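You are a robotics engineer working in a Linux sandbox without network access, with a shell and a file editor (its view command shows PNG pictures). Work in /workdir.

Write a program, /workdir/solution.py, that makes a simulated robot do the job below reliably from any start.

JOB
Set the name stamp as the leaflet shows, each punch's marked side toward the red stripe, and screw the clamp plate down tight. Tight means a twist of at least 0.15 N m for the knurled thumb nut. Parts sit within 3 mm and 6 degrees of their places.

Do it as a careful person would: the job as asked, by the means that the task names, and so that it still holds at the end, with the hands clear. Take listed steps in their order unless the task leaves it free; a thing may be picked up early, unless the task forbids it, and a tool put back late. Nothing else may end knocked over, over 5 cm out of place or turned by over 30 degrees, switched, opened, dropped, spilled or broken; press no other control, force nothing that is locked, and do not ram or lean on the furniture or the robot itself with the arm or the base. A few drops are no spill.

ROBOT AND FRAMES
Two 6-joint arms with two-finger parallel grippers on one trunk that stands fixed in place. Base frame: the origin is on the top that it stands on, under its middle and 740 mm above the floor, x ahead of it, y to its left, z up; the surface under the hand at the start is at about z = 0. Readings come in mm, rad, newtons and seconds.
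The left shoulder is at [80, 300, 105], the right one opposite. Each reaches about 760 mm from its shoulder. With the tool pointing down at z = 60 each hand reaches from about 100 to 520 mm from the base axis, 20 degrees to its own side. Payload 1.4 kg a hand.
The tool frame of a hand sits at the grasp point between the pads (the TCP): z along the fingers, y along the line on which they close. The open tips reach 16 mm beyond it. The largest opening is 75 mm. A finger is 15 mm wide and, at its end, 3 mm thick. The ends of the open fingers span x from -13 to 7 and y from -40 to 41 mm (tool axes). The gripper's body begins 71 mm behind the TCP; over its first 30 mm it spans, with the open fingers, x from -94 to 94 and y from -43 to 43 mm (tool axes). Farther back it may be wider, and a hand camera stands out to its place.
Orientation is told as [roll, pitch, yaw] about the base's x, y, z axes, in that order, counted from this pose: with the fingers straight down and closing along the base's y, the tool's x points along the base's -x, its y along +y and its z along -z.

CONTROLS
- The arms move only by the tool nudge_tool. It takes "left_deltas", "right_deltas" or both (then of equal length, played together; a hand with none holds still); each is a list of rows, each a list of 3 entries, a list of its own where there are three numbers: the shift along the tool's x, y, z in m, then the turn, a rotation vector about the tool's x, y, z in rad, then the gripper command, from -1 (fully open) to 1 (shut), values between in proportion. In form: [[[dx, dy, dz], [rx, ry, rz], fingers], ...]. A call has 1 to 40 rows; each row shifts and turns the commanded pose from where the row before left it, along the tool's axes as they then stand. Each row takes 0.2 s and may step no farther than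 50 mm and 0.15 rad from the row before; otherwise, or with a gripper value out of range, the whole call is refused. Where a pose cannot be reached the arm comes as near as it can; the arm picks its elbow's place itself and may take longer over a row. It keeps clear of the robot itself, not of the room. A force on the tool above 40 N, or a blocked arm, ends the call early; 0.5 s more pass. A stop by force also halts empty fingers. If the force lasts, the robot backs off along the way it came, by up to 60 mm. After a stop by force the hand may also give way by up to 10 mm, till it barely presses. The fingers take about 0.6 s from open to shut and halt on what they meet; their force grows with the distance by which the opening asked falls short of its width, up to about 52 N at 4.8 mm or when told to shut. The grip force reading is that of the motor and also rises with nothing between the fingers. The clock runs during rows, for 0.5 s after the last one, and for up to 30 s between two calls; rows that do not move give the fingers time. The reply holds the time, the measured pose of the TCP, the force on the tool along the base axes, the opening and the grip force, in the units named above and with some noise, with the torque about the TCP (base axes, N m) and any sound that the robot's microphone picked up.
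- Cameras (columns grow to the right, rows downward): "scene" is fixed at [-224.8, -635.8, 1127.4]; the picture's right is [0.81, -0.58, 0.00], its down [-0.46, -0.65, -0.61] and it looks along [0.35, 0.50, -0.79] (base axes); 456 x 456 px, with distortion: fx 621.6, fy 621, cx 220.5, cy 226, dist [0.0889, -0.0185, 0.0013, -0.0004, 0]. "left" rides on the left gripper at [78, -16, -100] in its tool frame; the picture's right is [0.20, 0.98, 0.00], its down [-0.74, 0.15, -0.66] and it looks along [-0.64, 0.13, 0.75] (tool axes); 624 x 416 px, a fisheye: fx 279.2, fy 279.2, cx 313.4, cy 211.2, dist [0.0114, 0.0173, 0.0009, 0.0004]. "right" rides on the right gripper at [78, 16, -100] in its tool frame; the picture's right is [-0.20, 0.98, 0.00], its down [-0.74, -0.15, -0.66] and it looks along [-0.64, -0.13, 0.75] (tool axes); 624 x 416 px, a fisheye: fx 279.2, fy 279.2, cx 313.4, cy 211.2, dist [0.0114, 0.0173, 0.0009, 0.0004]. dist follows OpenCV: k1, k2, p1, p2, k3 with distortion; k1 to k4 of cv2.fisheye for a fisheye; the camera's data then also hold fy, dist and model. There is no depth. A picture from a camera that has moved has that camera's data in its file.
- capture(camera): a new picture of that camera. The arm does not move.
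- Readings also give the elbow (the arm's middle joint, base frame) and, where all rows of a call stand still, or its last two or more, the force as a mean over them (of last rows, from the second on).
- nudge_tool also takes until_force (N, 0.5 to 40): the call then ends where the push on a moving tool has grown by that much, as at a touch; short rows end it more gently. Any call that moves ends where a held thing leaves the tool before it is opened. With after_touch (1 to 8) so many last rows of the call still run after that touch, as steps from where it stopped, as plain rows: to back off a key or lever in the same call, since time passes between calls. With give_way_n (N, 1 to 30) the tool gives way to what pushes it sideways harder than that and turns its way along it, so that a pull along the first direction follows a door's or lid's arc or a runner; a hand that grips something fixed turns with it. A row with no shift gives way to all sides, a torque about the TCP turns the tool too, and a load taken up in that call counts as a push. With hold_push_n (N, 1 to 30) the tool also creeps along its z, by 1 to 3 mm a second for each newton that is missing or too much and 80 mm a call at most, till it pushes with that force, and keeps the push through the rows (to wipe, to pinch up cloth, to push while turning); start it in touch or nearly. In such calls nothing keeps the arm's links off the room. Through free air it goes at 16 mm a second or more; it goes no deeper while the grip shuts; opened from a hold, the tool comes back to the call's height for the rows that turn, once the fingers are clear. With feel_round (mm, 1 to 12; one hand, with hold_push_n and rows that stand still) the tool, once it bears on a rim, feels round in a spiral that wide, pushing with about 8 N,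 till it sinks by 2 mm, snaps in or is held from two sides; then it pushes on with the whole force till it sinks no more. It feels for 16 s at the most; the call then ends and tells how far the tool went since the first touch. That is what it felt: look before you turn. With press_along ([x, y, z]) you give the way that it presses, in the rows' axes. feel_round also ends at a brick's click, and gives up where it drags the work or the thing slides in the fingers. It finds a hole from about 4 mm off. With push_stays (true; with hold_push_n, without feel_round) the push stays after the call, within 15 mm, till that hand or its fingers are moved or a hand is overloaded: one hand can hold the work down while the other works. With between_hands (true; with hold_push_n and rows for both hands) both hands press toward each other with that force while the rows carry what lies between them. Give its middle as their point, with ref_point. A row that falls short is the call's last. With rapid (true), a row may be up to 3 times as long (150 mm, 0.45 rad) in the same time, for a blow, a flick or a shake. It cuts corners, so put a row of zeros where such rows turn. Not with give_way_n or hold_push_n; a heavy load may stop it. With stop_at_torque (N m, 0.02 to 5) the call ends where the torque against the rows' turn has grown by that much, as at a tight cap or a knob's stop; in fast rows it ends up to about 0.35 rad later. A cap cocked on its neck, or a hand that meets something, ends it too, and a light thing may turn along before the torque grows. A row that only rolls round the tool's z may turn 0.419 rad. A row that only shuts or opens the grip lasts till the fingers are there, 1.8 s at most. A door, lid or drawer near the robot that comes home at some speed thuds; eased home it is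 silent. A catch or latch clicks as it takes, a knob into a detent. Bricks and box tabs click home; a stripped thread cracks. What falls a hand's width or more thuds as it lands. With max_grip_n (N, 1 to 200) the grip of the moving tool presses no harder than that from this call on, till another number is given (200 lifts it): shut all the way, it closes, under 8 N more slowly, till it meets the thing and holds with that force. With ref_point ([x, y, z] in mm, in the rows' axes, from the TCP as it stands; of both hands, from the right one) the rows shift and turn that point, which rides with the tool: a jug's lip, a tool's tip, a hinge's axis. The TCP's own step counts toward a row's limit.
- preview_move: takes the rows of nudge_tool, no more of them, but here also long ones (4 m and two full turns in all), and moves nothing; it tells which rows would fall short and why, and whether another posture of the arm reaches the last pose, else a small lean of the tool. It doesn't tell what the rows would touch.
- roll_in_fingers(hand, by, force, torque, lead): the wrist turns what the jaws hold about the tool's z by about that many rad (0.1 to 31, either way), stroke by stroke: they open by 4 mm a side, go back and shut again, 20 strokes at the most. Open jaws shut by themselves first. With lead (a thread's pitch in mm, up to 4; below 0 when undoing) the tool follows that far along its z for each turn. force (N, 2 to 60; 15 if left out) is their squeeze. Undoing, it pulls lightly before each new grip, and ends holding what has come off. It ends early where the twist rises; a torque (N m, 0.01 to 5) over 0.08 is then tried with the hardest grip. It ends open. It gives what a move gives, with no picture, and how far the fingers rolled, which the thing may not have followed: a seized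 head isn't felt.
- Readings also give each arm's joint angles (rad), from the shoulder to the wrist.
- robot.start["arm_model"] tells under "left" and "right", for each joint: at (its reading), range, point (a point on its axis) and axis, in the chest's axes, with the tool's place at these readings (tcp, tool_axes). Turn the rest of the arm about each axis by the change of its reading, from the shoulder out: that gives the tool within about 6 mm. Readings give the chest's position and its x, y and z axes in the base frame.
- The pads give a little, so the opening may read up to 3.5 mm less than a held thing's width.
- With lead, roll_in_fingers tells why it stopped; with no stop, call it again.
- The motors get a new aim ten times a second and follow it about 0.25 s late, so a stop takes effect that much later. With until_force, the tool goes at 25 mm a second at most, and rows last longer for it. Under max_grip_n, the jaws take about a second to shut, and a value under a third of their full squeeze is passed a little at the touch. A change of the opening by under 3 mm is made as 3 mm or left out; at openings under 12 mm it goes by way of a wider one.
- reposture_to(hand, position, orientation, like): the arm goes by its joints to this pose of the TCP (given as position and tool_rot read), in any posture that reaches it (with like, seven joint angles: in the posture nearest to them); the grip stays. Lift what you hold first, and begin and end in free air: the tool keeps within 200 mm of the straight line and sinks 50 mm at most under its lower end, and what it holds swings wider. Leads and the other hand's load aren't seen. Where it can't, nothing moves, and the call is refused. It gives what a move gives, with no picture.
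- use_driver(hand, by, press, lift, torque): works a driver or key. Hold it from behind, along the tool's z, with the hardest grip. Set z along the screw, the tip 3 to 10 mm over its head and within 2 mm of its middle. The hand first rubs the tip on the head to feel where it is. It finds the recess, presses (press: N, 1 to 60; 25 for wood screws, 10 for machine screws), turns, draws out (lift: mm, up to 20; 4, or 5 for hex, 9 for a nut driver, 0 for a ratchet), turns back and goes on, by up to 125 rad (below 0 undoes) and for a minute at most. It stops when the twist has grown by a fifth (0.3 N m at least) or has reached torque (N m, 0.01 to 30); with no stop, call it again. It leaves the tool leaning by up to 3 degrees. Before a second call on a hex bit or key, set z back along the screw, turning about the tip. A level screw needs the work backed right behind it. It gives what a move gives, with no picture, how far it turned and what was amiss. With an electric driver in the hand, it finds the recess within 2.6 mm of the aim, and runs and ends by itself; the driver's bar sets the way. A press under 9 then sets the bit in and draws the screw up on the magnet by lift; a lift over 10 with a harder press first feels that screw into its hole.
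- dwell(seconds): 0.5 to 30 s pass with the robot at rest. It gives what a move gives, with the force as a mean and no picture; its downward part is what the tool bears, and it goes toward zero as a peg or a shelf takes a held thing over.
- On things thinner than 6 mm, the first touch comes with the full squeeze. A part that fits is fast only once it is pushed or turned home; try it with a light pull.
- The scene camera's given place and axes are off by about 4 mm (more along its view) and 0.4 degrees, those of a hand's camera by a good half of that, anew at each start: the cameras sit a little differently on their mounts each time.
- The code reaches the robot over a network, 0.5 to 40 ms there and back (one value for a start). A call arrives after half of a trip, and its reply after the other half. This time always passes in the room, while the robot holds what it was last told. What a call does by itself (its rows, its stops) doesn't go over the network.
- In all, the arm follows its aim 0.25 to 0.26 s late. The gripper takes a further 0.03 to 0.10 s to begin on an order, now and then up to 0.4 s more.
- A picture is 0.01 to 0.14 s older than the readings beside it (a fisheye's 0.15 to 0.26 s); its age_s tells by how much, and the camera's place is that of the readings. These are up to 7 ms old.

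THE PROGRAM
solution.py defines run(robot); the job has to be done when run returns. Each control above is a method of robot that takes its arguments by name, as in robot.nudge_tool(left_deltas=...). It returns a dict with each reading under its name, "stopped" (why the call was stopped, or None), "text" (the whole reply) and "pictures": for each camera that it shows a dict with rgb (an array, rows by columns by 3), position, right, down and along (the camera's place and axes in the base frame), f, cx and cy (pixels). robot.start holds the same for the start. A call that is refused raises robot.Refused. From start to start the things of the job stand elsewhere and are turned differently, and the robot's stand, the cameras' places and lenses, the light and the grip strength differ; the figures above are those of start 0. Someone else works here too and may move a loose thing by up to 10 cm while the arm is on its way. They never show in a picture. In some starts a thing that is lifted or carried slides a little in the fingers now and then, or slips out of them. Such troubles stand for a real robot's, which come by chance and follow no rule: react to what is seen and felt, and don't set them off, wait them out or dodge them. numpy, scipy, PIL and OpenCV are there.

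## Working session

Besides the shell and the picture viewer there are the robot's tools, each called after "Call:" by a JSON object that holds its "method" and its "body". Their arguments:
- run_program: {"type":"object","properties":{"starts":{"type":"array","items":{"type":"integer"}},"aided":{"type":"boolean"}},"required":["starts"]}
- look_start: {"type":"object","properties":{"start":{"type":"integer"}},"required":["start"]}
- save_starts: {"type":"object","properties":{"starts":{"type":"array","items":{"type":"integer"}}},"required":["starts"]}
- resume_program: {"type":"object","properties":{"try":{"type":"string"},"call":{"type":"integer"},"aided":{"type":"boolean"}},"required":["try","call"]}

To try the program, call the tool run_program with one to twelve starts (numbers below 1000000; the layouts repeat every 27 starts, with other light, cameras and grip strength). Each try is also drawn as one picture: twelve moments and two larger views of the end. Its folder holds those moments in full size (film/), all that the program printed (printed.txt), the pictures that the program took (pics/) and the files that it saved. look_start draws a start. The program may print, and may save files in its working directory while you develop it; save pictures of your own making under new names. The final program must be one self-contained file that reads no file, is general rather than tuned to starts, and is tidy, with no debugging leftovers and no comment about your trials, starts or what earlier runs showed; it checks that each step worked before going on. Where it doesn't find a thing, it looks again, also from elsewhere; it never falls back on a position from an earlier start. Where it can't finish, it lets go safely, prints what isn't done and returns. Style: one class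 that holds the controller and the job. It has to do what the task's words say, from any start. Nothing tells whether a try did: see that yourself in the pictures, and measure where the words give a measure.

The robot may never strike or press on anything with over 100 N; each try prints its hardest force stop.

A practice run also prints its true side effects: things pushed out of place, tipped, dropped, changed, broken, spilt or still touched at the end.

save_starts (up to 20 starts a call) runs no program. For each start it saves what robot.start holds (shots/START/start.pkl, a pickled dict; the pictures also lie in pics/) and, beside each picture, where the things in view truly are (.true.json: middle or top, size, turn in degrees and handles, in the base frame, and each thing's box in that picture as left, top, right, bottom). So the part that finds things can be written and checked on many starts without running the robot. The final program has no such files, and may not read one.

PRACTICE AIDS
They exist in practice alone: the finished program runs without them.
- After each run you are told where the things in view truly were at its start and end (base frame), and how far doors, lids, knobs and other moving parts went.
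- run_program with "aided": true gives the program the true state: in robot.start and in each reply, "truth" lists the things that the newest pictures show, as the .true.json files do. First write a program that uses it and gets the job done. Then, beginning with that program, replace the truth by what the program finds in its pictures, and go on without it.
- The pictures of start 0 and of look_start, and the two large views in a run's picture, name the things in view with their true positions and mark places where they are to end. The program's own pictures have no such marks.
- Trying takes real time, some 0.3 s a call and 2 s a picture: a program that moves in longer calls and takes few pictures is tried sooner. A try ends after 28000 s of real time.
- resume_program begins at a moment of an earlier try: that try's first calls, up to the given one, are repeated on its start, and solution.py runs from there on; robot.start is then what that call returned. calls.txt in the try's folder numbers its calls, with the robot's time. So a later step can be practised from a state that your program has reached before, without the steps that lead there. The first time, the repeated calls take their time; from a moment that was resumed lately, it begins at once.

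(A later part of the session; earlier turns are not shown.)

```bash
cd /workdir && cat src/e_room.py src/f_search.py
```

```text
    # Keeping clear of things

    def relief(self, but=()):
        """A height map with a cell per mm, in layers that are grown sideways more and more."""
        heights = np.zeros(2 * RELIEF_SPAN, np.float32)
        solids = [box(np.eye(4), *MAT, 0, MAT_TOP)] + self.solids(but)
        for points in sorted(map(corners, solids), key=lambda points: points[:, 2].max()):
            outline = (points[:, :2] + RELIEF_SPAN)[:, ::-1].round().astype(np.int32)
            cv2.fillConvexPoly(heights, cv2.convexHull(outline), points[:, 2].max())
        return np.dstack([cv2.dilate(heights, cv2.getStructuringElement(
            cv2.MORPH_ELLIPSE, (2 * grown + 1, 2 * grown + 1))) for grown in RELIEF_GROWTH])

    def clearance(self, relief, places, points):
        """For each pose, about how far the points that ride with it stay from everything."""
        at = moved(places, points)
        cells = np.clip(at[..., :2] + RELIEF_SPAN + 0.5, 0, 2 * RELIEF_SPAN - 1).astype(int)
        above = (at[..., 2:] - relief[cells[..., 0], cells[..., 1]]).min(-2)
        room = np.maximum(above, np.r_[-np.inf, RELIEF_GROWTH[:-1]]).min(-1)
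        sheet = moved(inv(self.leaflet.pose), at)
        beside = abs(sheet[..., 1]) - self.leaflet.half
        return np.minimum(room, np.maximum(-sheet[..., 0] - 2, beside - 8).min(-1))

    def outline(self, arm, opening):
        """Points on the whole hand, in the tool frame."""
        camera = np.vstack(skin(CAMERA, 14)) * (1, arm.side, 1)
        tips = [(piece + opening / 2 * Y) * (1, side, 1)
                for piece in skin(FINGER[:2], 5) for side in (1, -1)]
        return np.vstack([camera, *tips, *self.hand_points(opening, 13)])

    def carried(self, arm):
        """Points on the hand and on what it holds, in the tool frame."""
        solids = self.boxes_of(arm.held, arm.held.grasp) if arm.held else []
        return np.vstack([self.outline(arm, max(arm.opening, arm.gap)),
                          *(moved(place, grid(*[np.linspace(-h, h, int(h / 6) + 2) for h in half]))
                            for place, half in solids)])

    def above(self, arm, tool):
        """The pose straight above a tool pose at which the hand is free to travel."""
        level = CEILING + (4 if arm.held else 12)
        return pose(max(0, level - moved(tool, self.carried(arm))[:, 2].min()) * Z) @ tool

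    def rise(self, arm):
        tool = self.tool(arm)
        goal = self.above(arm, tool)
        if goal[2, 3] > tool[2, 3] + 5:
            path = self.links_for(arm, self.straight(tool, goal, 7), margin=-0.3)
            self.drive(arm, np.vstack([self.links(arm), path[~np.isnan(path[:, 0])]]), free=False)

    def make_way(self, arm):
        for other in self.arms:
            if other is not arm and not other.parked:
                self.park(other)

    def travel(self, arm, goal):
        """Takes an arm to the goal's link angles, with the other one out of the way."""
        self.make_way(arm)
        if not self.arc(arm, goal):
            self.park(arm)
            if not self.arc(arm, goal):
                raise RuntimeError("there is no clear way for the hand")

    def arc(self, arm, goal, leeway=8):
        """Moves the joints on the lowest arc that clears everything. Tells whether that worked."""
        if np.isnan(goal).any():
            raise RuntimeError("a pose is out of reach")
        self.rise(arm)
        if arm.astray:
            self.resync(arm)
        if arm.astray and leeway < np.inf:
            return False
        start, points, s = self.links(arm), self.carried(arm), np.linspace(0, 1, 61)[:, None]
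        relief = np.maximum(self.relief(but=[arm.held]), CEILING)
        ahead = np.clip(s * 1.3 - 0.15, 0, 1)
        ahead = ahead ** 2 * (3 - 2 * ahead)
        bump = np.sin(np.pi / 2 * np.clip(4 - abs(8 * s - 4), 0, 1))
        best = None
        for rise in (0, .04, .08, .13, .2, .3, .45):
            path = start + (goal - start) * (ahead if rise else s) - rise * bump * np.eye(6)[1]
            tools = self.tool(arm, path)
            room = np.minimum(self.clearance(relief, tools, points),
                              self.room_from_body(arm, tools, path) + 8)
            strides = norm(np.diff(moved(tools, points[::40]), axis=0), axis=2).max(1)
            gone = np.r_[0, np.cumsum(strides)]
            needed = np.minimum(11, np.minimum(min(room[0], 3) - 2 + gone / 8,
                                               min(room[-1], 3) - 2 + (gone[-1] - gone) / 8))
            if best is None or (room - needed).min() > best[0] + 1:
                best = (room - needed).min(), path, gone
            if best[0] >= 0:
                break
        spare, path, gone = best
        if spare < -leeway:
            return False
        marks = gone[-1] * eased(gone[-1] / 40 + 3)
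        return self.drive(arm, np.column_stack([np.interp(marks, gone, joint) for joint in path.T]))

    def parking(self, arm):
        return PARKED * (arm.side, 1, 1, 1, 1, 1)

    def park(self, arm):
        arm.parked = any(self.arc(arm, self.parking(arm), leeway=np.inf) for _ in range(3))
        if not arm.parked:
            raise RuntimeError(f"the {arm.name} arm does not get out of the way")

    # Finding things

    def find_station(self):
        """Finds the mat in the scene camera, which tells roughly where the robot stands."""
        picture = self.robot.capture(camera="scene")["pictures"]["scene"]
        view = self.new_view(picture, camera_pose(picture))
        points = plane(np.arange(-100, 800, 4), np.arange(-800, 800, 4), MAT_TOP)
        green = view.channels[GREEN] - np.percentile(view.channels[GREEN], 94) + 25
        green = np.clip(sample(green, project(view, points)), -15, 15)
        patches = [(2, 0, 0, *MAT), (-1, 0, 0, *np.add(MAT, 40)), (-2, HOLDER_X, 0, *HOLDER),
                   (-2, PLATE_X, 0, *PLATE)]
        mat = best_place(points, green, patches, np.radians(np.arange(-20, 20.1, 1)))
        self.base = inv(mat @ pose(-MAT_TOP * Z))

    def top_view(self, points, images):
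        """The mean of one image for each view of this search, at the points that they show."""
        total, count = 0, 0.3
        for view, image in zip(self.views, images):
            sight = view.pose[:3, 3] - points
            steep = sight[..., 2] > 0.5 * norm(sight, axis=-1)
            values = sample(image, project(view, points)) * steep
            total, count = total + values, count + abs(values)
        return total / count

    def colourless(self, points):
        """From -1 to 1, how far the views of this search agree on grey or white at the points."""
        return self.top_view(points, [view.clear * np.clip(2 - abs(view.channels[GREEN]) / 5, -1, 1)
                                      for view in self.views])

    def before_leaflet(self, points):
        sheet = moved(inv(self.leaflet.pose), points)
        return (sheet[..., 0] < 0) | (abs(sheet[..., 1]) > self.leaflet.half)

    def find_leaflet(self):
        """Finds the leaflet's lower edge, where the wood ends and the paper begins."""
        points = plane(np.arange(MAT[0] + 2, 300, 2), np.arange(-450, 450, 2), 6)
        patches = [(1, 8, 0, 8, LEAFLET_HALF), (-1, -8, 0, 8, LEAFLET_HALF),
                   (-2, 4, LEAFLET_HALF + 20, 4, 20), (-2, 4, -LEAFLET_HALF - 20, 4, 20)]
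        turns = np.radians(np.arange(-15, 15.1, 0.5))
        foot = best_place(points, self.colourless(points), patches, turns)
        self.leaflet = SimpleNamespace(pose=foot @ turned(Y, LEAFLET_LEAN), half=LEAFLET_HALF)
        self.say("leaflet", foot[:2, 3], heading(foot) * 57)  # DBG

    def find_plate(self):
        """Finds the plate as a long grey patch, or else where it was last, or on the holder."""
        self.look_over(self.plate.pose[:3, 3], 260)
        points = plane(np.arange(-260, 261, 3), np.arange(-460, 461, 3), REST_TOP)
        open_ground = (abs(points - self.holder[:3, 3])[..., :2] > np.add(HOLDER, 8)).any(-1)
        grey = self.colourless(points) * open_ground * self.before_leaflet(points)
        patch = best_place(points, grey, [(2, 0, 0, *PLATE), (-1, 0, 0, *np.add(PLATE, 20))],
                           np.radians(range(-90, 90, 2)))
        lies = grid((MAT_TOP, REST_TOP, 30, 45), (0, np.pi), (-0.35, 0, 0.35))
        for rough in (patch, self.plate.pose, self.holder):
            views, fits = self.close_views(rough[:3, 3]), []
            for height, turn, tilt in lies:
                place = pose((*rough[:2, 3], height), (heading(rough) + turn) * Z) @ turned(Y, tilt)
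                place, _ = self.fit_plate(views, place, (6, 6, 6, 0.15, 0.08, 0.05), (18, 10, 5))
                fits.append(self.fit_plate(views, place, (2, 2, 2, 0.05, 0.02, 0.02), (5, 3, 2)))
            place, match = max(fits, key=lambda fit: fit[1])
            self.say("  find plate", len(views), twist(rough) * [1, 1, 1, 57, 57, 57], twist(place) * [1, 1, 1, 57, 57, 57], np.array([f[1] for f in fits]))  # DBG
            if match > 0.65:
                self.plate.pose, self.plate.askew = place, False
                return
        raise RuntimeError("the plate is not found")

    def outlooks(self, arm):
        """Many safe poses from which an arm can look around: their link angles, and the share of
        the station's edges that each shows."""
        if arm.outlooks is None:
            options = grid(range(-200, 161, 45), range(-420, 421, 60), (85, 120),
                           np.radians(np.arange(0, 360, 30)), (-25, 0, 25))
            tools = hand_poses(options[:, :3], *options[:, 3:].T)
            tools = tools[self.effort(arm, tools) < 3]
            tools = tools[self.clearance(np.maximum(self.relief(), CEILING), tools,
                                         self.outline(arm, 75)[::3]) > 11.9]
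            marks = np.vstack([rectangle(MAT_TOP * Z, MAT, 1, GREEN, 4, step=20),
                               rectangle((HOLDER_X, 0, HOLDER_TOP), HOLDER, 1, LIGHT, 2, step=8)])
            shown = self.framed(arm.window, tools @ arm.camera, marks[:, :3])
            arm.outlooks = self.links_for(arm, tools), shown.mean(1)
        return arm.outlooks

    def sharpness(self, arm, cameras, points, normal):
        """From 0 to 1, how well camera poses show points on surfaces that face the normal."""
        sight = cameras[:, None, :3, 3] - points
        distance = norm(sight, axis=-1)
        return (self.framed(arm.window, cameras, points) * np.clip((280 - distance) / 120, 0, 1)
                * np.clip((sight @ normal / distance - 0.64) / 0.22, 0, 1))

    def inspect(self, points, normal=Z, need=0.5):
        """Looks from places that this search has not used yet till the points are seen well."""
        cameras = [self.tool(arm, self.outlooks(arm)[0]) @ arm.camera for arm in self.arms]
        offers = [self.sharpness(*pair, points, normal) for pair in zip(self.arms, cameras)]
        wanted, eyes = np.full(len(points), need), [view.pose[:3, 3] for view in self.views]
        for _ in range(4 + len(points) // 25):
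            choices = []
            for arm, places, offer in zip(self.arms, cameras, offers):
                (links, shown), gain = arm.outlooks, np.minimum(offer, wanted).sum(1) / need
                for eye in eyes:
                    gain[norm(places[:, :3, 3] - eye, axis=1) < 45] = 0
                gain[(gain < 0.3 + len(points) / 150) | (shown < 0.1)] = 0
                worth = gain * (1 + shown) / (3 + 1.5 * abs(links - arm.q).max(1) + 8 * arm.parked)
                choices.append((worth.max(), arm, worth.argmax(), places, offer))
            worth, arm, index, places, offer = max(choices, key=lambda choice: choice[0])
            if worth <= 0:
                return
            eyes.append(places[index, :3, 3])
            if self.look_from(arm, arm.outlooks[0][index]):
                wanted = np.maximum(wanted - offer[index], 0)

    def look_from(self, arm, links):
        """Adds a view to this search. Tells whether that worked."""
        arm.opening = 75.0
        try:
            self.travel(arm, links)
        except RuntimeError:
            return False
        view = self.look(arm)
        if view.sure:
            self.views.append(view)
            self.note_letters(view)
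        return view.sure

    def calibrate(self, arm):
        """Looks from several postures that show much of the station."""
        links, shown = self.outlooks(arm)
        worth = shown.copy()
        for _ in range(8):
            best = links[worth.argmax()]
            self.look_from(arm, best)
            if arm.looks >= 3:
                return
            worth *= np.minimum(norm((links - best) * (3, 2, 2, 1, 1, 0.7), axis=1) / 2, 1)
        raise RuntimeError(f"the {arm.name} camera does not find the holder")

    def note_letters(self, view):
        """Notes the punches that a picture shows beyond doubt, or as an earlier picture did."""
        for letter, place, match in self.letters_in(view):
            again = any(letter == read and norm((place - other)[:3, 3]) < 2.5
                        and abs(place[:3, 0] @ other[:3, 0]) > 0.98 for read, other in self.reads)
            self.reads.append((letter, place))
            if match < 0.93 and not again:
                continue
            punch = self.thing_at("punch", place[:3, 3])
            if not punch:
                if self.refit(view, "punch", place, (1, 1, 0, 0, 0, 0.03))[1] < 0.25:
                    continue
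                punch = self.new_thing("punch", place)
                self.things.append(punch)
            if match > punch.match and not punch.seat:
                if letter in SYMMETRIC and place[:3, 0] @ punch.pose[:3, 0] < 0:
                    place = place @ turned(Z, np.pi)
                same = letter == punch.letter and place[:3, 0] @ punch.pose[:3, 0] > 0.95
                punch.sided = letter not in SYMMETRIC or (punch.sided and same)
                punch.letter, punch.pose, punch.match = letter, place, match

    def thing_at(self, kind, point):
        return next((thing for thing in self.things if thing.kind == kind
                     and norm(middle_of(thing)[:2] - point[:2]) < 12), None)

    def forget(self, thing):
        self.things = [other for other in self.things if other is not thing]

    def strays(self, kind):
        """The places where all views agree on the colour of a thing that isn't noted yet."""
        points = plane(np.arange(-250, 251, 2), np.arange(-460, 461, 2), 0)
        points[..., 2] = self.ground(points) + (15 if kind == "punch" else NUT_HIGH)
        solid = self.top_view(points, [self.likeness(view, kind) for view in self.views]) > 0.5
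        solid &= self.before_leaflet(points)
        labels, count = ndimage.label(ndimage.binary_opening(solid, np.ones((4, 4))))
        blobs = [points[labels == label + 1] for label in range(count)]
        self.say("strays", kind, [(blob.mean(0)[:2].round().tolist(), len(blob)) for blob in blobs])  # DBG
        return [blob.mean(0) for blob in blobs if 30 < len(blob) < 450]

    def close_views(self, point):
        """The few views of this search that show a point from nearest."""
        views = [view for view in self.views if self.framed(view, view.pose, point[None])[0]]
        return sorted(views, key=lambda view: norm(view.pose[:3, 3] - point))[:3]

    def examine(self, kind, point):
        """Finds how a stray thing lies, by its edges as seen from several sides."""
        tilts = [(0, 0)] + ([(40, 0), (90, 0)] if kind == "nut" else [(0, 90), (99, 0), (180, 0)])
        grounds = np.unique(self.ground(point + grid((-12, 12), (-12, 12), 0)))
        turns = turned(Z, np.radians(range(0, 360, 20)))[:, None] @ resting(kind, tilts)
        starts = (pose(grid(*point[:2], grounds))[:, None, None] @ turns).reshape(-1, 4, 4)
        first = self.random.random() * 2 * np.pi
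        for looks in range(5):
            if looks:
                side = turned(Z, first + 2.2 * looks)[:3, 0]
                self.inspect(point[None], 0.5 * side + 0.87 * Z)
            views = self.close_views(point)
            if self.thing_at(kind, point) or (looks and not views):
                return
            if len(views) < 2 - (looks > 2):
                continue
            places, matches = self.fit_outline(views, kind, starts, (4, 4, 0, 0, 0, 0.15))
            place, match = places[0], matches[0]
            alike = ((places[:, :3, 2] @ place[:3, 2] > 0.9)
                     & (abs(places[:, 2, 0] ** 2 - place[2, 0] ** 2) < 0.5))
            rival = np.max(matches[~alike], initial=0) if kind == "punch" else 0
            places, matches = self.fit_outline(views, kind, places, (2, 2, 2, 0.2, 0.2, 0.2))
            self.say("  examine", kind, point, len(views), "match %.2f rival %.2f free %.2f" % (match, rival, matches[0]), place[:3, 3], place[:3, 2], places[0][:3, 3], places[0][:3, 2])  # DBG
            if matches[0] > match + 0.13:
                place, match = places[0], matches[0]
            if match > max(OUTLINE_MATCH[kind] + 0.02 * (4 - looks), rival + 0.025 * (4 - looks)):
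                self.things.append(self.new_thing(kind, place))
                return
            if looks and match < 0.7 * OUTLINE_MATCH[kind]:
                return

    def look_over(self, middle, radius):
        """Begins a new search: looks over the part of the table that lies around a point."""
        points = grid(range(-200, 201, 20), range(-400, 401, 20), 30)
        self.views, self.reads = [], []
        self.inspect(points[norm(points[:, :2] - middle[:2], axis=1) < radius], need=0.15)

    def note_strays(self, middle, radius):
        for kind in ("punch", "nut"):
            for point in self.strays(kind):
                if norm(point[:2] - middle[:2]) < radius + 20 and not self.thing_at(kind, point):
                    self.examine(kind, point)
        for punch in self.things:
            for view in self.close_views(punch.pose[:3, 3]) if punch.letter else ():
                self.note_mark(view, punch)
        self.say("things", " ".join("%s%s(%.0f,%.0f)" % (t.letter or t.kind, "" if t.pose[2, 2] > .95 else "~", *t.pose[:2, 3]) for t in self.things if not t.seat))  # DBG

    def search(self, middle=np.zeros(2), radius=500):
        self.look_over(middle, radius)
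        self.note_strays(middle, radius)

    def find_again(self, thing, radius):
        """Searches around a thing's last pose. A nut that is still there has the same face up."""
        if thing is self.plate:
            return self.find_plate()
        self.search(thing.pose[:3, 3], radius)
        for nut in self.loose("nut") if thing.kind == "nut" else ():
            near = norm((nut.pose - thing.pose)[:2, 3]) < 30
            if near and nut.pose[:3, 2] @ thing.pose[:3, 2] < -0.5:
                nut.pose = overturned(nut.pose)

    def find_marked_side(self, punch):
        """Turns the noted pose of a punch with a symmetric letter so that -y is its marked side."""
        self.views = []
        for side in (-1, 1, -1, 1):
            normal = (0.8 * side * punch.pose[:3, 1] + 0.6 * Z)
            seen = len(self.views)
            self.inspect(moved(punch.pose, [MARK_Z * Z]), normal)
            for view in self.views[seen:]:
                self.note_mark(view, punch)
            if punch.sided:
                return

    def note_mark(self, view, punch):
        for side in (-1, 1):
            if punch.sided or self.side_contrast(view, punch, punch.pose, side) is None:
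                continue
            place, match = self.refit(view, "punch", punch.pose, (2, 2, 0, 0, 0, 0.03))
            contrast = self.side_contrast(view, punch, place, side)
            self.say("  mark", punch.letter, punch.pose[:2, 3], side, contrast, "%.2f" % match)  # DBG
            plain_to_see = contrast is not None and abs(contrast - 0.12) > 0.03
            if plain_to_see and match > OUTLINE_MATCH["punch"]:
                if (contrast > 0.12) == (side > 0):
                    punch.pose = punch.pose @ turned(Z, np.pi)
                punch.sided = True
```

```bash
cd /workdir && cat src/g_handle.py
```

```text
    # Planning grasps

    def effort(self, arm, tools):
        """How awkward tool poses are for an arm; infinite where it can't take them and rise."""
        tilt = np.arccos(np.clip(-tools[..., 2, 2], -1, 1))
        costs = np.full(tilt.shape, np.inf)
        level = (tilt < 0.97) & (abs(tools[..., 2, 1]) < min(0.2 + 0.1 * self.troubles, 0.5))
        both = np.stack([tools[level], pose(45 * Z) @ tools[level]])
        links = self.links_for(arm, both, margin=0.1)
        reached = ((links[..., 2] > 0.6) & (arm.side * links[..., 0] > -1.55)).all(0)
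        if reached.any():
            level[level], both, links = reached, both[:, reached], links[:, reached]
            cramped = (np.maximum(0.4 - np.minimum(links - LOW, HIGH - links), 0) ** 2).sum(-1)
            room = self.room_from_body(arm, both, links).min(0)
            usable = room > -3 - 2 * self.troubles
            for barred, too_little in arm.barred:
                usable &= (abs(links[0] - barred).max(-1) > 0.4) | (room > too_little + 1.5)
            cost = 30 * cramped.max(0) + (np.maximum(24 - room, 0) / 8) ** 2
            costs[level] = np.where(usable, cost, np.inf) + 4 * tilt[level] ** 2
        return costs

    def room_from_body(self, arm, tools, links):
        """About how much nearer the hand may come to the arms' feet, trunk and upper arm."""
        balls = moved(inv(self.base) @ tools, BALLS[:, :3] * (1, arm.side, 1))
        feet = norm(np.where(Y > 0, abs(balls), balls) - (12, 300, -11), axis=-1) - 131
        trunk = norm(balls - np.clip(balls, (-17, 0, 0), (-17, 0, 79)), axis=-1) - 48
        local = moved(inv(arm.foot @ chain(np.nan_to_num(links))[1]), balls)
        upper = norm(local - np.clip(local, 0, LINKS[2]), axis=-1) - 47
        return (np.min([feet, trunk, upper], 0) - BALLS[:, 3]).min(-1)

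    def permitted(self, arm, tool):
        """Asks the robot whether an arm gets down to a pose without meeting its own body."""
        self.make_way(arm)
        tools = pose([45 * Z, 0 * Z]) @ tool
        links, parked = self.links_for(arm, tools, margin=0), self.parking(arm)
        top, goal = links - arm.model[6:12]
        aims = np.vstack([np.linspace(arm.aim, parked, 8)[1:], np.linspace(parked, top, 10)[1:],
                          goal])
        try:
            answer = self.robot.preview_move(**self.rows(arm, aims))["text"]
        except self.robot.Refused:
            return True
        short = re.search(r"short by ([\d.]+) mm and ([\d.]+) rad; no clear posture", answer)
        if short and float(short[1]) + 100 * float(short[2]) > 3 + 4 * self.troubles:
            self.say("   barred", self.room_from_body(arm, tools, links), answer[:140])  # DBG
            arm.barred.append((links[1], self.room_from_body(arm, tools, links).min()))
            return False
        return True

    def add_crowding(self, costs, relief, tools, outline):
        """Adds to the costs of tool poses for how near the hand comes to things."""
        usable = np.isfinite(costs)
        room = self.clearance(relief, pose(1.5 * Z) @ tools[usable], outline)
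        costs[usable] += np.where(room > 1.5, np.maximum(8 - room, 0) ** 2 / 5, np.inf)

    def stopovers(self, thing, relief):
        """Poses in which a thing can be put down on the way."""
        if thing.kind == "plate":
            return pose(grid(PLATE_X, (0, -25, 25), REST_TOP))
        free = (abs(relief[..., 0] - MAT_TOP) < 0.5).astype(np.uint8)
        cells = grid(range(-140, 141, 4), range(-340, 341, 4))
        room = cv2.distanceTransform(free, cv2.DIST_L2, 5)
        room = room[tuple((cells + RELIEF_SPAN).astype(int).T)]
        worth = np.minimum(room, 45) - abs(cells[:, 1]) / 25 + self.random.random(len(cells))
        spots, worth = [], np.where(room > 24, worth, 0)
        while len(spots) < 12 and worth.max() > 0:
            spots.append([*cells[worth.argmax()], MAT_TOP])
            worth[norm(cells - spots[-1][:2], axis=1) < 60] = 0
        tilts = [(0, 0)]
        if thing.pose[2, 2] < 0.9:
            tilts += {"punch": [(0, 90), (99, 0)],
                      "nut": [(25, 0), (45, 0), (90, 0), (180, 0)]}[thing.kind]
        turns = turned(Z, np.radians(np.arange(0, 360, 20)))[:, None] @ resting(thing.kind, tilts)
        return (pose(spots)[:, None, None] @ turns).reshape(-1, 4, 4)

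    def plan(self, thing, finish):
        """The cheapest chain of grasps that ends in one which the finish allows; that makes a cost
        for each arm and grasp out of the height map. Gives the chain's first link: arm, grasp,
        and the pose to put the thing down in."""
        grasps, relief = self.grasps[thing.kind], self.relief(but=[thing])
        finish = finish(relief)
        if np.isinf(finish).all():
            raise RuntimeError(f"no hand gets to the place of the {thing.kind}")
        outlines = [self.outline(arm, OPENING[thing.kind]) for arm in self.arms]
        first = np.array([self.effort(arm, thing.pose @ grasps.poses) for arm in self.arms])
        for costs, outline in zip(first, outlines):
            self.add_crowding(costs, relief, thing.pose @ grasps.poses, outline)
        first += grasps.drawbacks + 3 * self.troubles * self.random.random(first.shape)
        direct = first + finish + (np.inf if thing.kind == "punch" and not thing.sided else 0)
        a, g = lowest(direct)
        link = SimpleNamespace(cost=direct[a, g], thing=thing, arm=self.arms[a],
                               grasp=grasps.poses[g], stopover=None)
        if link.cost < REGRASP or np.isinf(first).all():
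            self.say("  plan", thing.letter or thing.kind, thing.pose[:2, 3].round(), "%.1f direct" % link.cost, link.arm.name, grasps.leans[g], grasps.drawbacks[g])  # DBG
            return link
        keep = grasps.plain | (first.min(0) < np.sort(first.min(0))[:40].max())
        poses, places, checked = grasps.poses[keep], self.stopovers(thing, relief), set()
        first, finish, drawbacks = first[:, keep], finish[:, keep], grasps.drawbacks[keep]
        costs = np.array([[self.effort(arm, place @ poses) for place in places]
                          for arm in self.arms])
        while True:
            cost, (a, g), route = best_route(first, costs, finish, drawbacks)
            if cost >= link.cost:
                self.say("  plan", thing.letter or thing.kind, thing.pose[:2, 3].round(), "%.1f direct" % link.cost, link.arm.name, len(checked))  # DBG
                return link
            if checked.issuperset(route):
                self.say("  plan", thing.letter or thing.kind, thing.pose[:2, 3].round(), "%.1f" % cost, self.arms[a].name, grasps.leans[keep][g], grasps.drawbacks[keep][g], "->", places[route[0]][:2, 3].round(), places[route[0]][:3, 2], len(route), len(checked))  # DBG
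                return SimpleNamespace(cost=cost, thing=thing, arm=self.arms[a], grasp=poses[g],
                                       stopover=places[route[0]])
            for place in set(route) - checked:
                checked.add(place)
                for row, outline in zip(costs[:, place], outlines):
                    self.add_crowding(row, relief, places[place] @ poses, outline)

    # Picking up and putting down

    def hover(self, arm, tool):
        """Brings the hand above a tool pose and looks."""
        self.travel(arm, self.links_for(arm, self.above(arm, tool), margin=0))
        if arm.held:
            self.check_grip(arm)
        return self.look(arm)

    def miss(self, thing):
        self.forget(thing)
        self.lost.append(thing)
        self.plate_is_landmark &= thing is not self.plate

    def lose(self, thing, why):
        self.miss(thing)
        raise RuntimeError(f"the {thing.kind} {why}")

    def least_opening(self, thing):
        return (ASKEW_OPENING if thing.askew else OPENING)[thing.kind]

    def opening_for(self, arm, thing, tool):
        """How wide the fingers open around a thing: wider than they have to where there is room."""
        relief = self.relief(but=[thing])
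        openings = self.least_opening(thing) + np.array([0] if thing is self.plate else [0, 6, 12])
        rooms = [self.clearance(relief, pose(5 * Z) @ tool, self.outline(arm, opening))
                 for opening in openings]
        return float(openings[np.argmax(np.minimum(rooms, 7) + openings / 20)])

    def pick(self, arm, thing, grasp):
        """Looks at a thing from above, grips it, notes how it is held, and lifts it."""
        opening = arm.opening = self.opening_for(arm, thing, thing.pose @ grasp)
        place = self.measure(self.hover(arm, thing.pose @ grasp), thing)
        if place is None:
            self.lose(thing, "is no longer where it was seen")
        thing.pose, goal = place, place @ grasp
        near = pose((np.ptp(corners(self.boxes_of(thing)[-1])[:, 2]) + 3) * Z) @ goal
        self.descend(arm, self.above(arm, goal), near, within=2.0)
        self.descend(arm, goal, within=1.0)
        self.say("   at grasp", twist(inv(goal) @ self.tool(arm)) * [1, 1, 1, 57, 57, 57])  # DBG
        if norm((self.tool(arm) - goal)[:3, 3]) > 7:
            raise RuntimeError(f"the hand does not get down to the {thing.kind}")
        self.grip(arm, 0)
        if thing.letter and not thing.askew and arm.gap > 2 * FOOT[1] - 2:
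            # The fingers have caught the foot instead of the shank.
            self.grip(arm, opening)
            self.glide(arm, pose(2.5 * Z) @ goal, step=1.5)
            self.grip(arm, 0)
        if arm.reply["stopped"] or not self.holds(arm, thing):
            self.grip(arm, opening)
            self.lose(thing, "was missed by the fingers")
        arm.picked_at = self.tool(arm)
        thing.grasp = inv(arm.picked_at) @ thing.pose
        if thing.kind == "punch" and not thing.askew:
            # The pads turn a punch square to themselves.
            axis = thing.grasp[:3, abs(thing.grasp[1, :3]).argmax()]
            squaring = pose(turn=np.cross(axis, Y) * np.sign(axis[1]))
            thing.grasp = about(10 * Z, squaring) @ thing.grasp
        if thing.kind == "plate":
            self.plate_is_landmark = False
        else:
            thing.grasp[1, 3] -= moved(thing.grasp, body(thing.kind))[:, 1].mean()
        thing.pose, arm.held = self.tool(arm) @ thing.grasp, thing
        self.say("   holds", arm.gap, twist(inv(goal) @ thing.pose @ inv(thing.grasp)) * [1, 1, 1, 57, 57, 57])  # DBG
        self.rise(arm)

    def holds(self, arm, thing):
        least, most = HOLD["punch" if thing.askew else thing.kind]
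        return least < arm.gap < most

    def check_grip(self, arm):
        if not self.holds(arm, arm.held):
            raise RuntimeError(f"the {arm.held.kind} has left the fingers")

    def lower_over(self, arm, start, goal, within):
        """Brings what a hand holds to 2.5 mm over the place that it is to enter. A thing that hangs
        lower than noted shows in the picture, or touches too early."""
        thing = arm.held
        if not self.has_slid(self.hover(arm, start), arm):
            height = self.descend(arm, self.above(arm, start), goal, within=within)
            if not height:
                return
            thing.pose = pose(-(height + 2.5) * Z) @ thing.pose
            thing.grasp = inv(self.tool(arm)) @ thing.pose
        raise RuntimeError(f"the {thing.kind} has slid in the fingers")

    def watch_plate(self, view, arm):
        """Notes how the plate lies in the fingers. Tells whether the picture showed that."""
        for spread, reaches in (((.5, 2, 2, .05, .005, .008), (9, 3, 2)),
                                ((1, 5, 8, .1, .03, .02), (25, 14, 7, 3, 2))):
            place, match = self.fit_plate([view], self.plate.pose, spread, reaches)
            self.say("   plate in hand", twist(inv(self.plate.pose) @ place) * [1, 1, 1, 57, 57, 57], "%.2f" % match, "at", twist(inv(self.holder @ pose(HOLDER_TOP * Z)) @ place) * [1, 1, 1, 57, 57, 57])  # DBG
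            if match > 0.55:
                self.plate.pose, self.plate.grasp = place, inv(self.tool(arm)) @ place
                return True
        return False

    def release(self, arm, place, opening):
        """Lets go of a thing that now has the given pose, and lifts the hand off it."""
        arm.held.pose, arm.held = place, None
        self.grip(arm, opening)
        self.rise(arm)

    def put(self, arm, place, doubtful=False):
        """Puts what a hand holds down. Where its pose is in doubt, it is looked at anew."""
        thing = arm.held
        view = self.hover(arm, place @ inv(thing.grasp))
        if thing.kind == "plate":
            self.watch_plate(view, arm)
        else:
            self.has_slid(view, arm)
        goal = place @ inv(thing.grasp)
        if not self.descend(arm, self.above(arm, goal), pose(4 * Z) @ goal, within=3.0):
            self.glide(arm, pose(-1.5 * Z) @ goal, step=1.5, free=False)
        off = (self.tool(arm) @ thing.grasp - place)[:3, 3]
        self.say("   put", off)  # DBG
        self.release(arm, pose(off * (1, 1, 0)) @ place, self.least_opening(thing))
        if doubtful or abs(place[2, 2]) < 0.99 or (thing.kind == "punch" and not thing.letter):
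            self.forget(thing)
            self.find_again(thing, 30)

    def put_aside(self, arm):
        """Puts what a hand holds down on the nearest good place, or else back where it was."""
        thing, relief = arm.held, self.relief(but=[arm.held])
        places = self.stopovers(thing, relief)
        tools = places @ inv(thing.grasp)
        costs = self.effort(arm, tools)
        self.add_crowding(costs, relief, tools, self.outline(arm, self.least_opening(thing)))
        upward = thing.pose[2, :3] if thing.askew else Z
        costs += 40 * (1 - places[:, 2, :3] @ upward)
        costs += norm(tools - self.tool(arm), axis=(1, 2)) / 100
        back = arm.picked_at @ thing.grasp
        self.put(arm, places[costs.argmin()] if costs.min() < np.inf else back, doubtful=True)

    def rescue(self, thing):
        """Gets a thing out of a corner in which no square grasp reaches it."""
        if thing is self.plate:
            middle = moved(thing.pose, [PLATE_THICK / 2 * Z])[0]
            yaws = heading(thing.pose) + np.radians((90, 270))
        else:
            points = moved(thing.pose, body(thing.kind))
            middle = np.maximum(points.mean(0), (-np.inf, -np.inf, points[:, 2].max() - 8))
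            yaws = np.radians(range(0, 360, 10))
        yaws, leans, backs = grid(yaws, range(-55, 56, 5), (0, 3, 6, 9)).T
        relief, opening = self.relief(but=[thing]), ASKEW_OPENING[thing.kind]
        tools = hand_poses(middle, yaws, leans, backs + 10)
        skews = np.arccos(np.minimum(abs(tools[:, :3, 1] @ thing.pose[:3, :3]).max(1), 1))
        for _ in range(8):
            costs = np.array([self.effort(arm, tools) for arm in self.arms])
            costs += backs / 2 + 10 * skews
            for row, arm in zip(costs, self.arms):
                self.add_crowding(row, relief, tools, self.outline(arm, opening))
            costs += 3 * self.troubles * self.random.random(costs.shape)
            a, g = lowest(costs)
            self.say("  rescue", thing.letter or thing.kind, middle, "%.1f" % costs[a, g], self.arms[a].name, yaws[g] * 57.3, leans[g], backs[g], skews[g] * 57.3)  # DBG
            if np.isfinite(costs[a, g]) and self.permitted(self.arms[a], tools[g]):
                thing.askew = True
                self.pick(self.arms[a], thing, inv(thing.pose) @ tools[g])
                return self.put_aside(self.arms[a])
        self.lose(thing, "can't be reached")

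    def loose(self, kind, letter=None):
        """The things that may serve: those with the letter, or else those not read yet."""
        things = [thing for thing in self.things if thing.kind == kind and not thing.seat]
        return ([thing for thing in things if thing.letter == letter]
                or [thing for thing in things if not thing.letter])

    def fetch(self, kind, letter, finish):
        """Gets a thing into a hand, in a grasp that the finish allows. Gives the arm."""
        for _ in range(24):
            if kind != "plate" and not self.loose(kind, letter):
                self.search()
            things = [self.plate] if kind == "plate" else self.loose(kind, letter)
            if not things:
                raise RuntimeError(f"no {kind} {letter or ''} was found")
            for thing in things:
                if thing.letter and not thing.sided:
                    self.find_marked_side(thing)
            link = min((self.plan(thing, finish) for thing in things), key=lambda link: link.cost)
            if not np.isfinite(link.cost):
                self.rescue(link.thing)
                continue
            if not all(self.permitted(link.arm, place @ link.grasp)
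                       for place in (link.thing.pose, link.stopover) if place is not None):
                continue
            self.pick(link.arm, link.thing, link.grasp)
            if link.stopover is None:
                return link.arm
            self.put(link.arm, link.stopover)
        raise RuntimeError(f"the {kind} could not be brought into a good grasp")

    def empty_hands(self):
        for arm in self.arms:
            if arm.held:
                self.grip(arm, 0)
                if self.holds(arm, arm.held):
                    self.put_aside(arm)
                else:
                    self.miss(arm.held)
                    arm.held = None

    def move_away(self, thing):
        link = self.plan(thing, lambda relief: np.zeros((2, len(self.grasps[thing.kind].poses))))
        if np.isfinite(link.cost):
            self.pick(link.arm, thing, link.grasp)
            self.put_aside(link.arm)
        else:
            self.rescue(thing)

    def recover(self):
        """Empties the hands, looks for what has gone missing, and clears holder and plate."""
        for arm in self.arms:
            arm.barred = []
        self.empty_hands()
        while self.lost:
            thing = self.lost[-1]
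            self.find_again(thing, 125)
            self.lost = [other for other in self.lost if other is not thing]
        if not self.plate.seat and self.plate.pose[2, 3] > REST_TOP + 3:
            self.move_away(self.plate)
        for thing in self.things:
            on_metal = thing.pose[2, 3] > 12 and self.ground(middle_of(thing)) > MAT_TOP + 1
            if on_metal and not thing.seat:
                self.move_away(thing)
```

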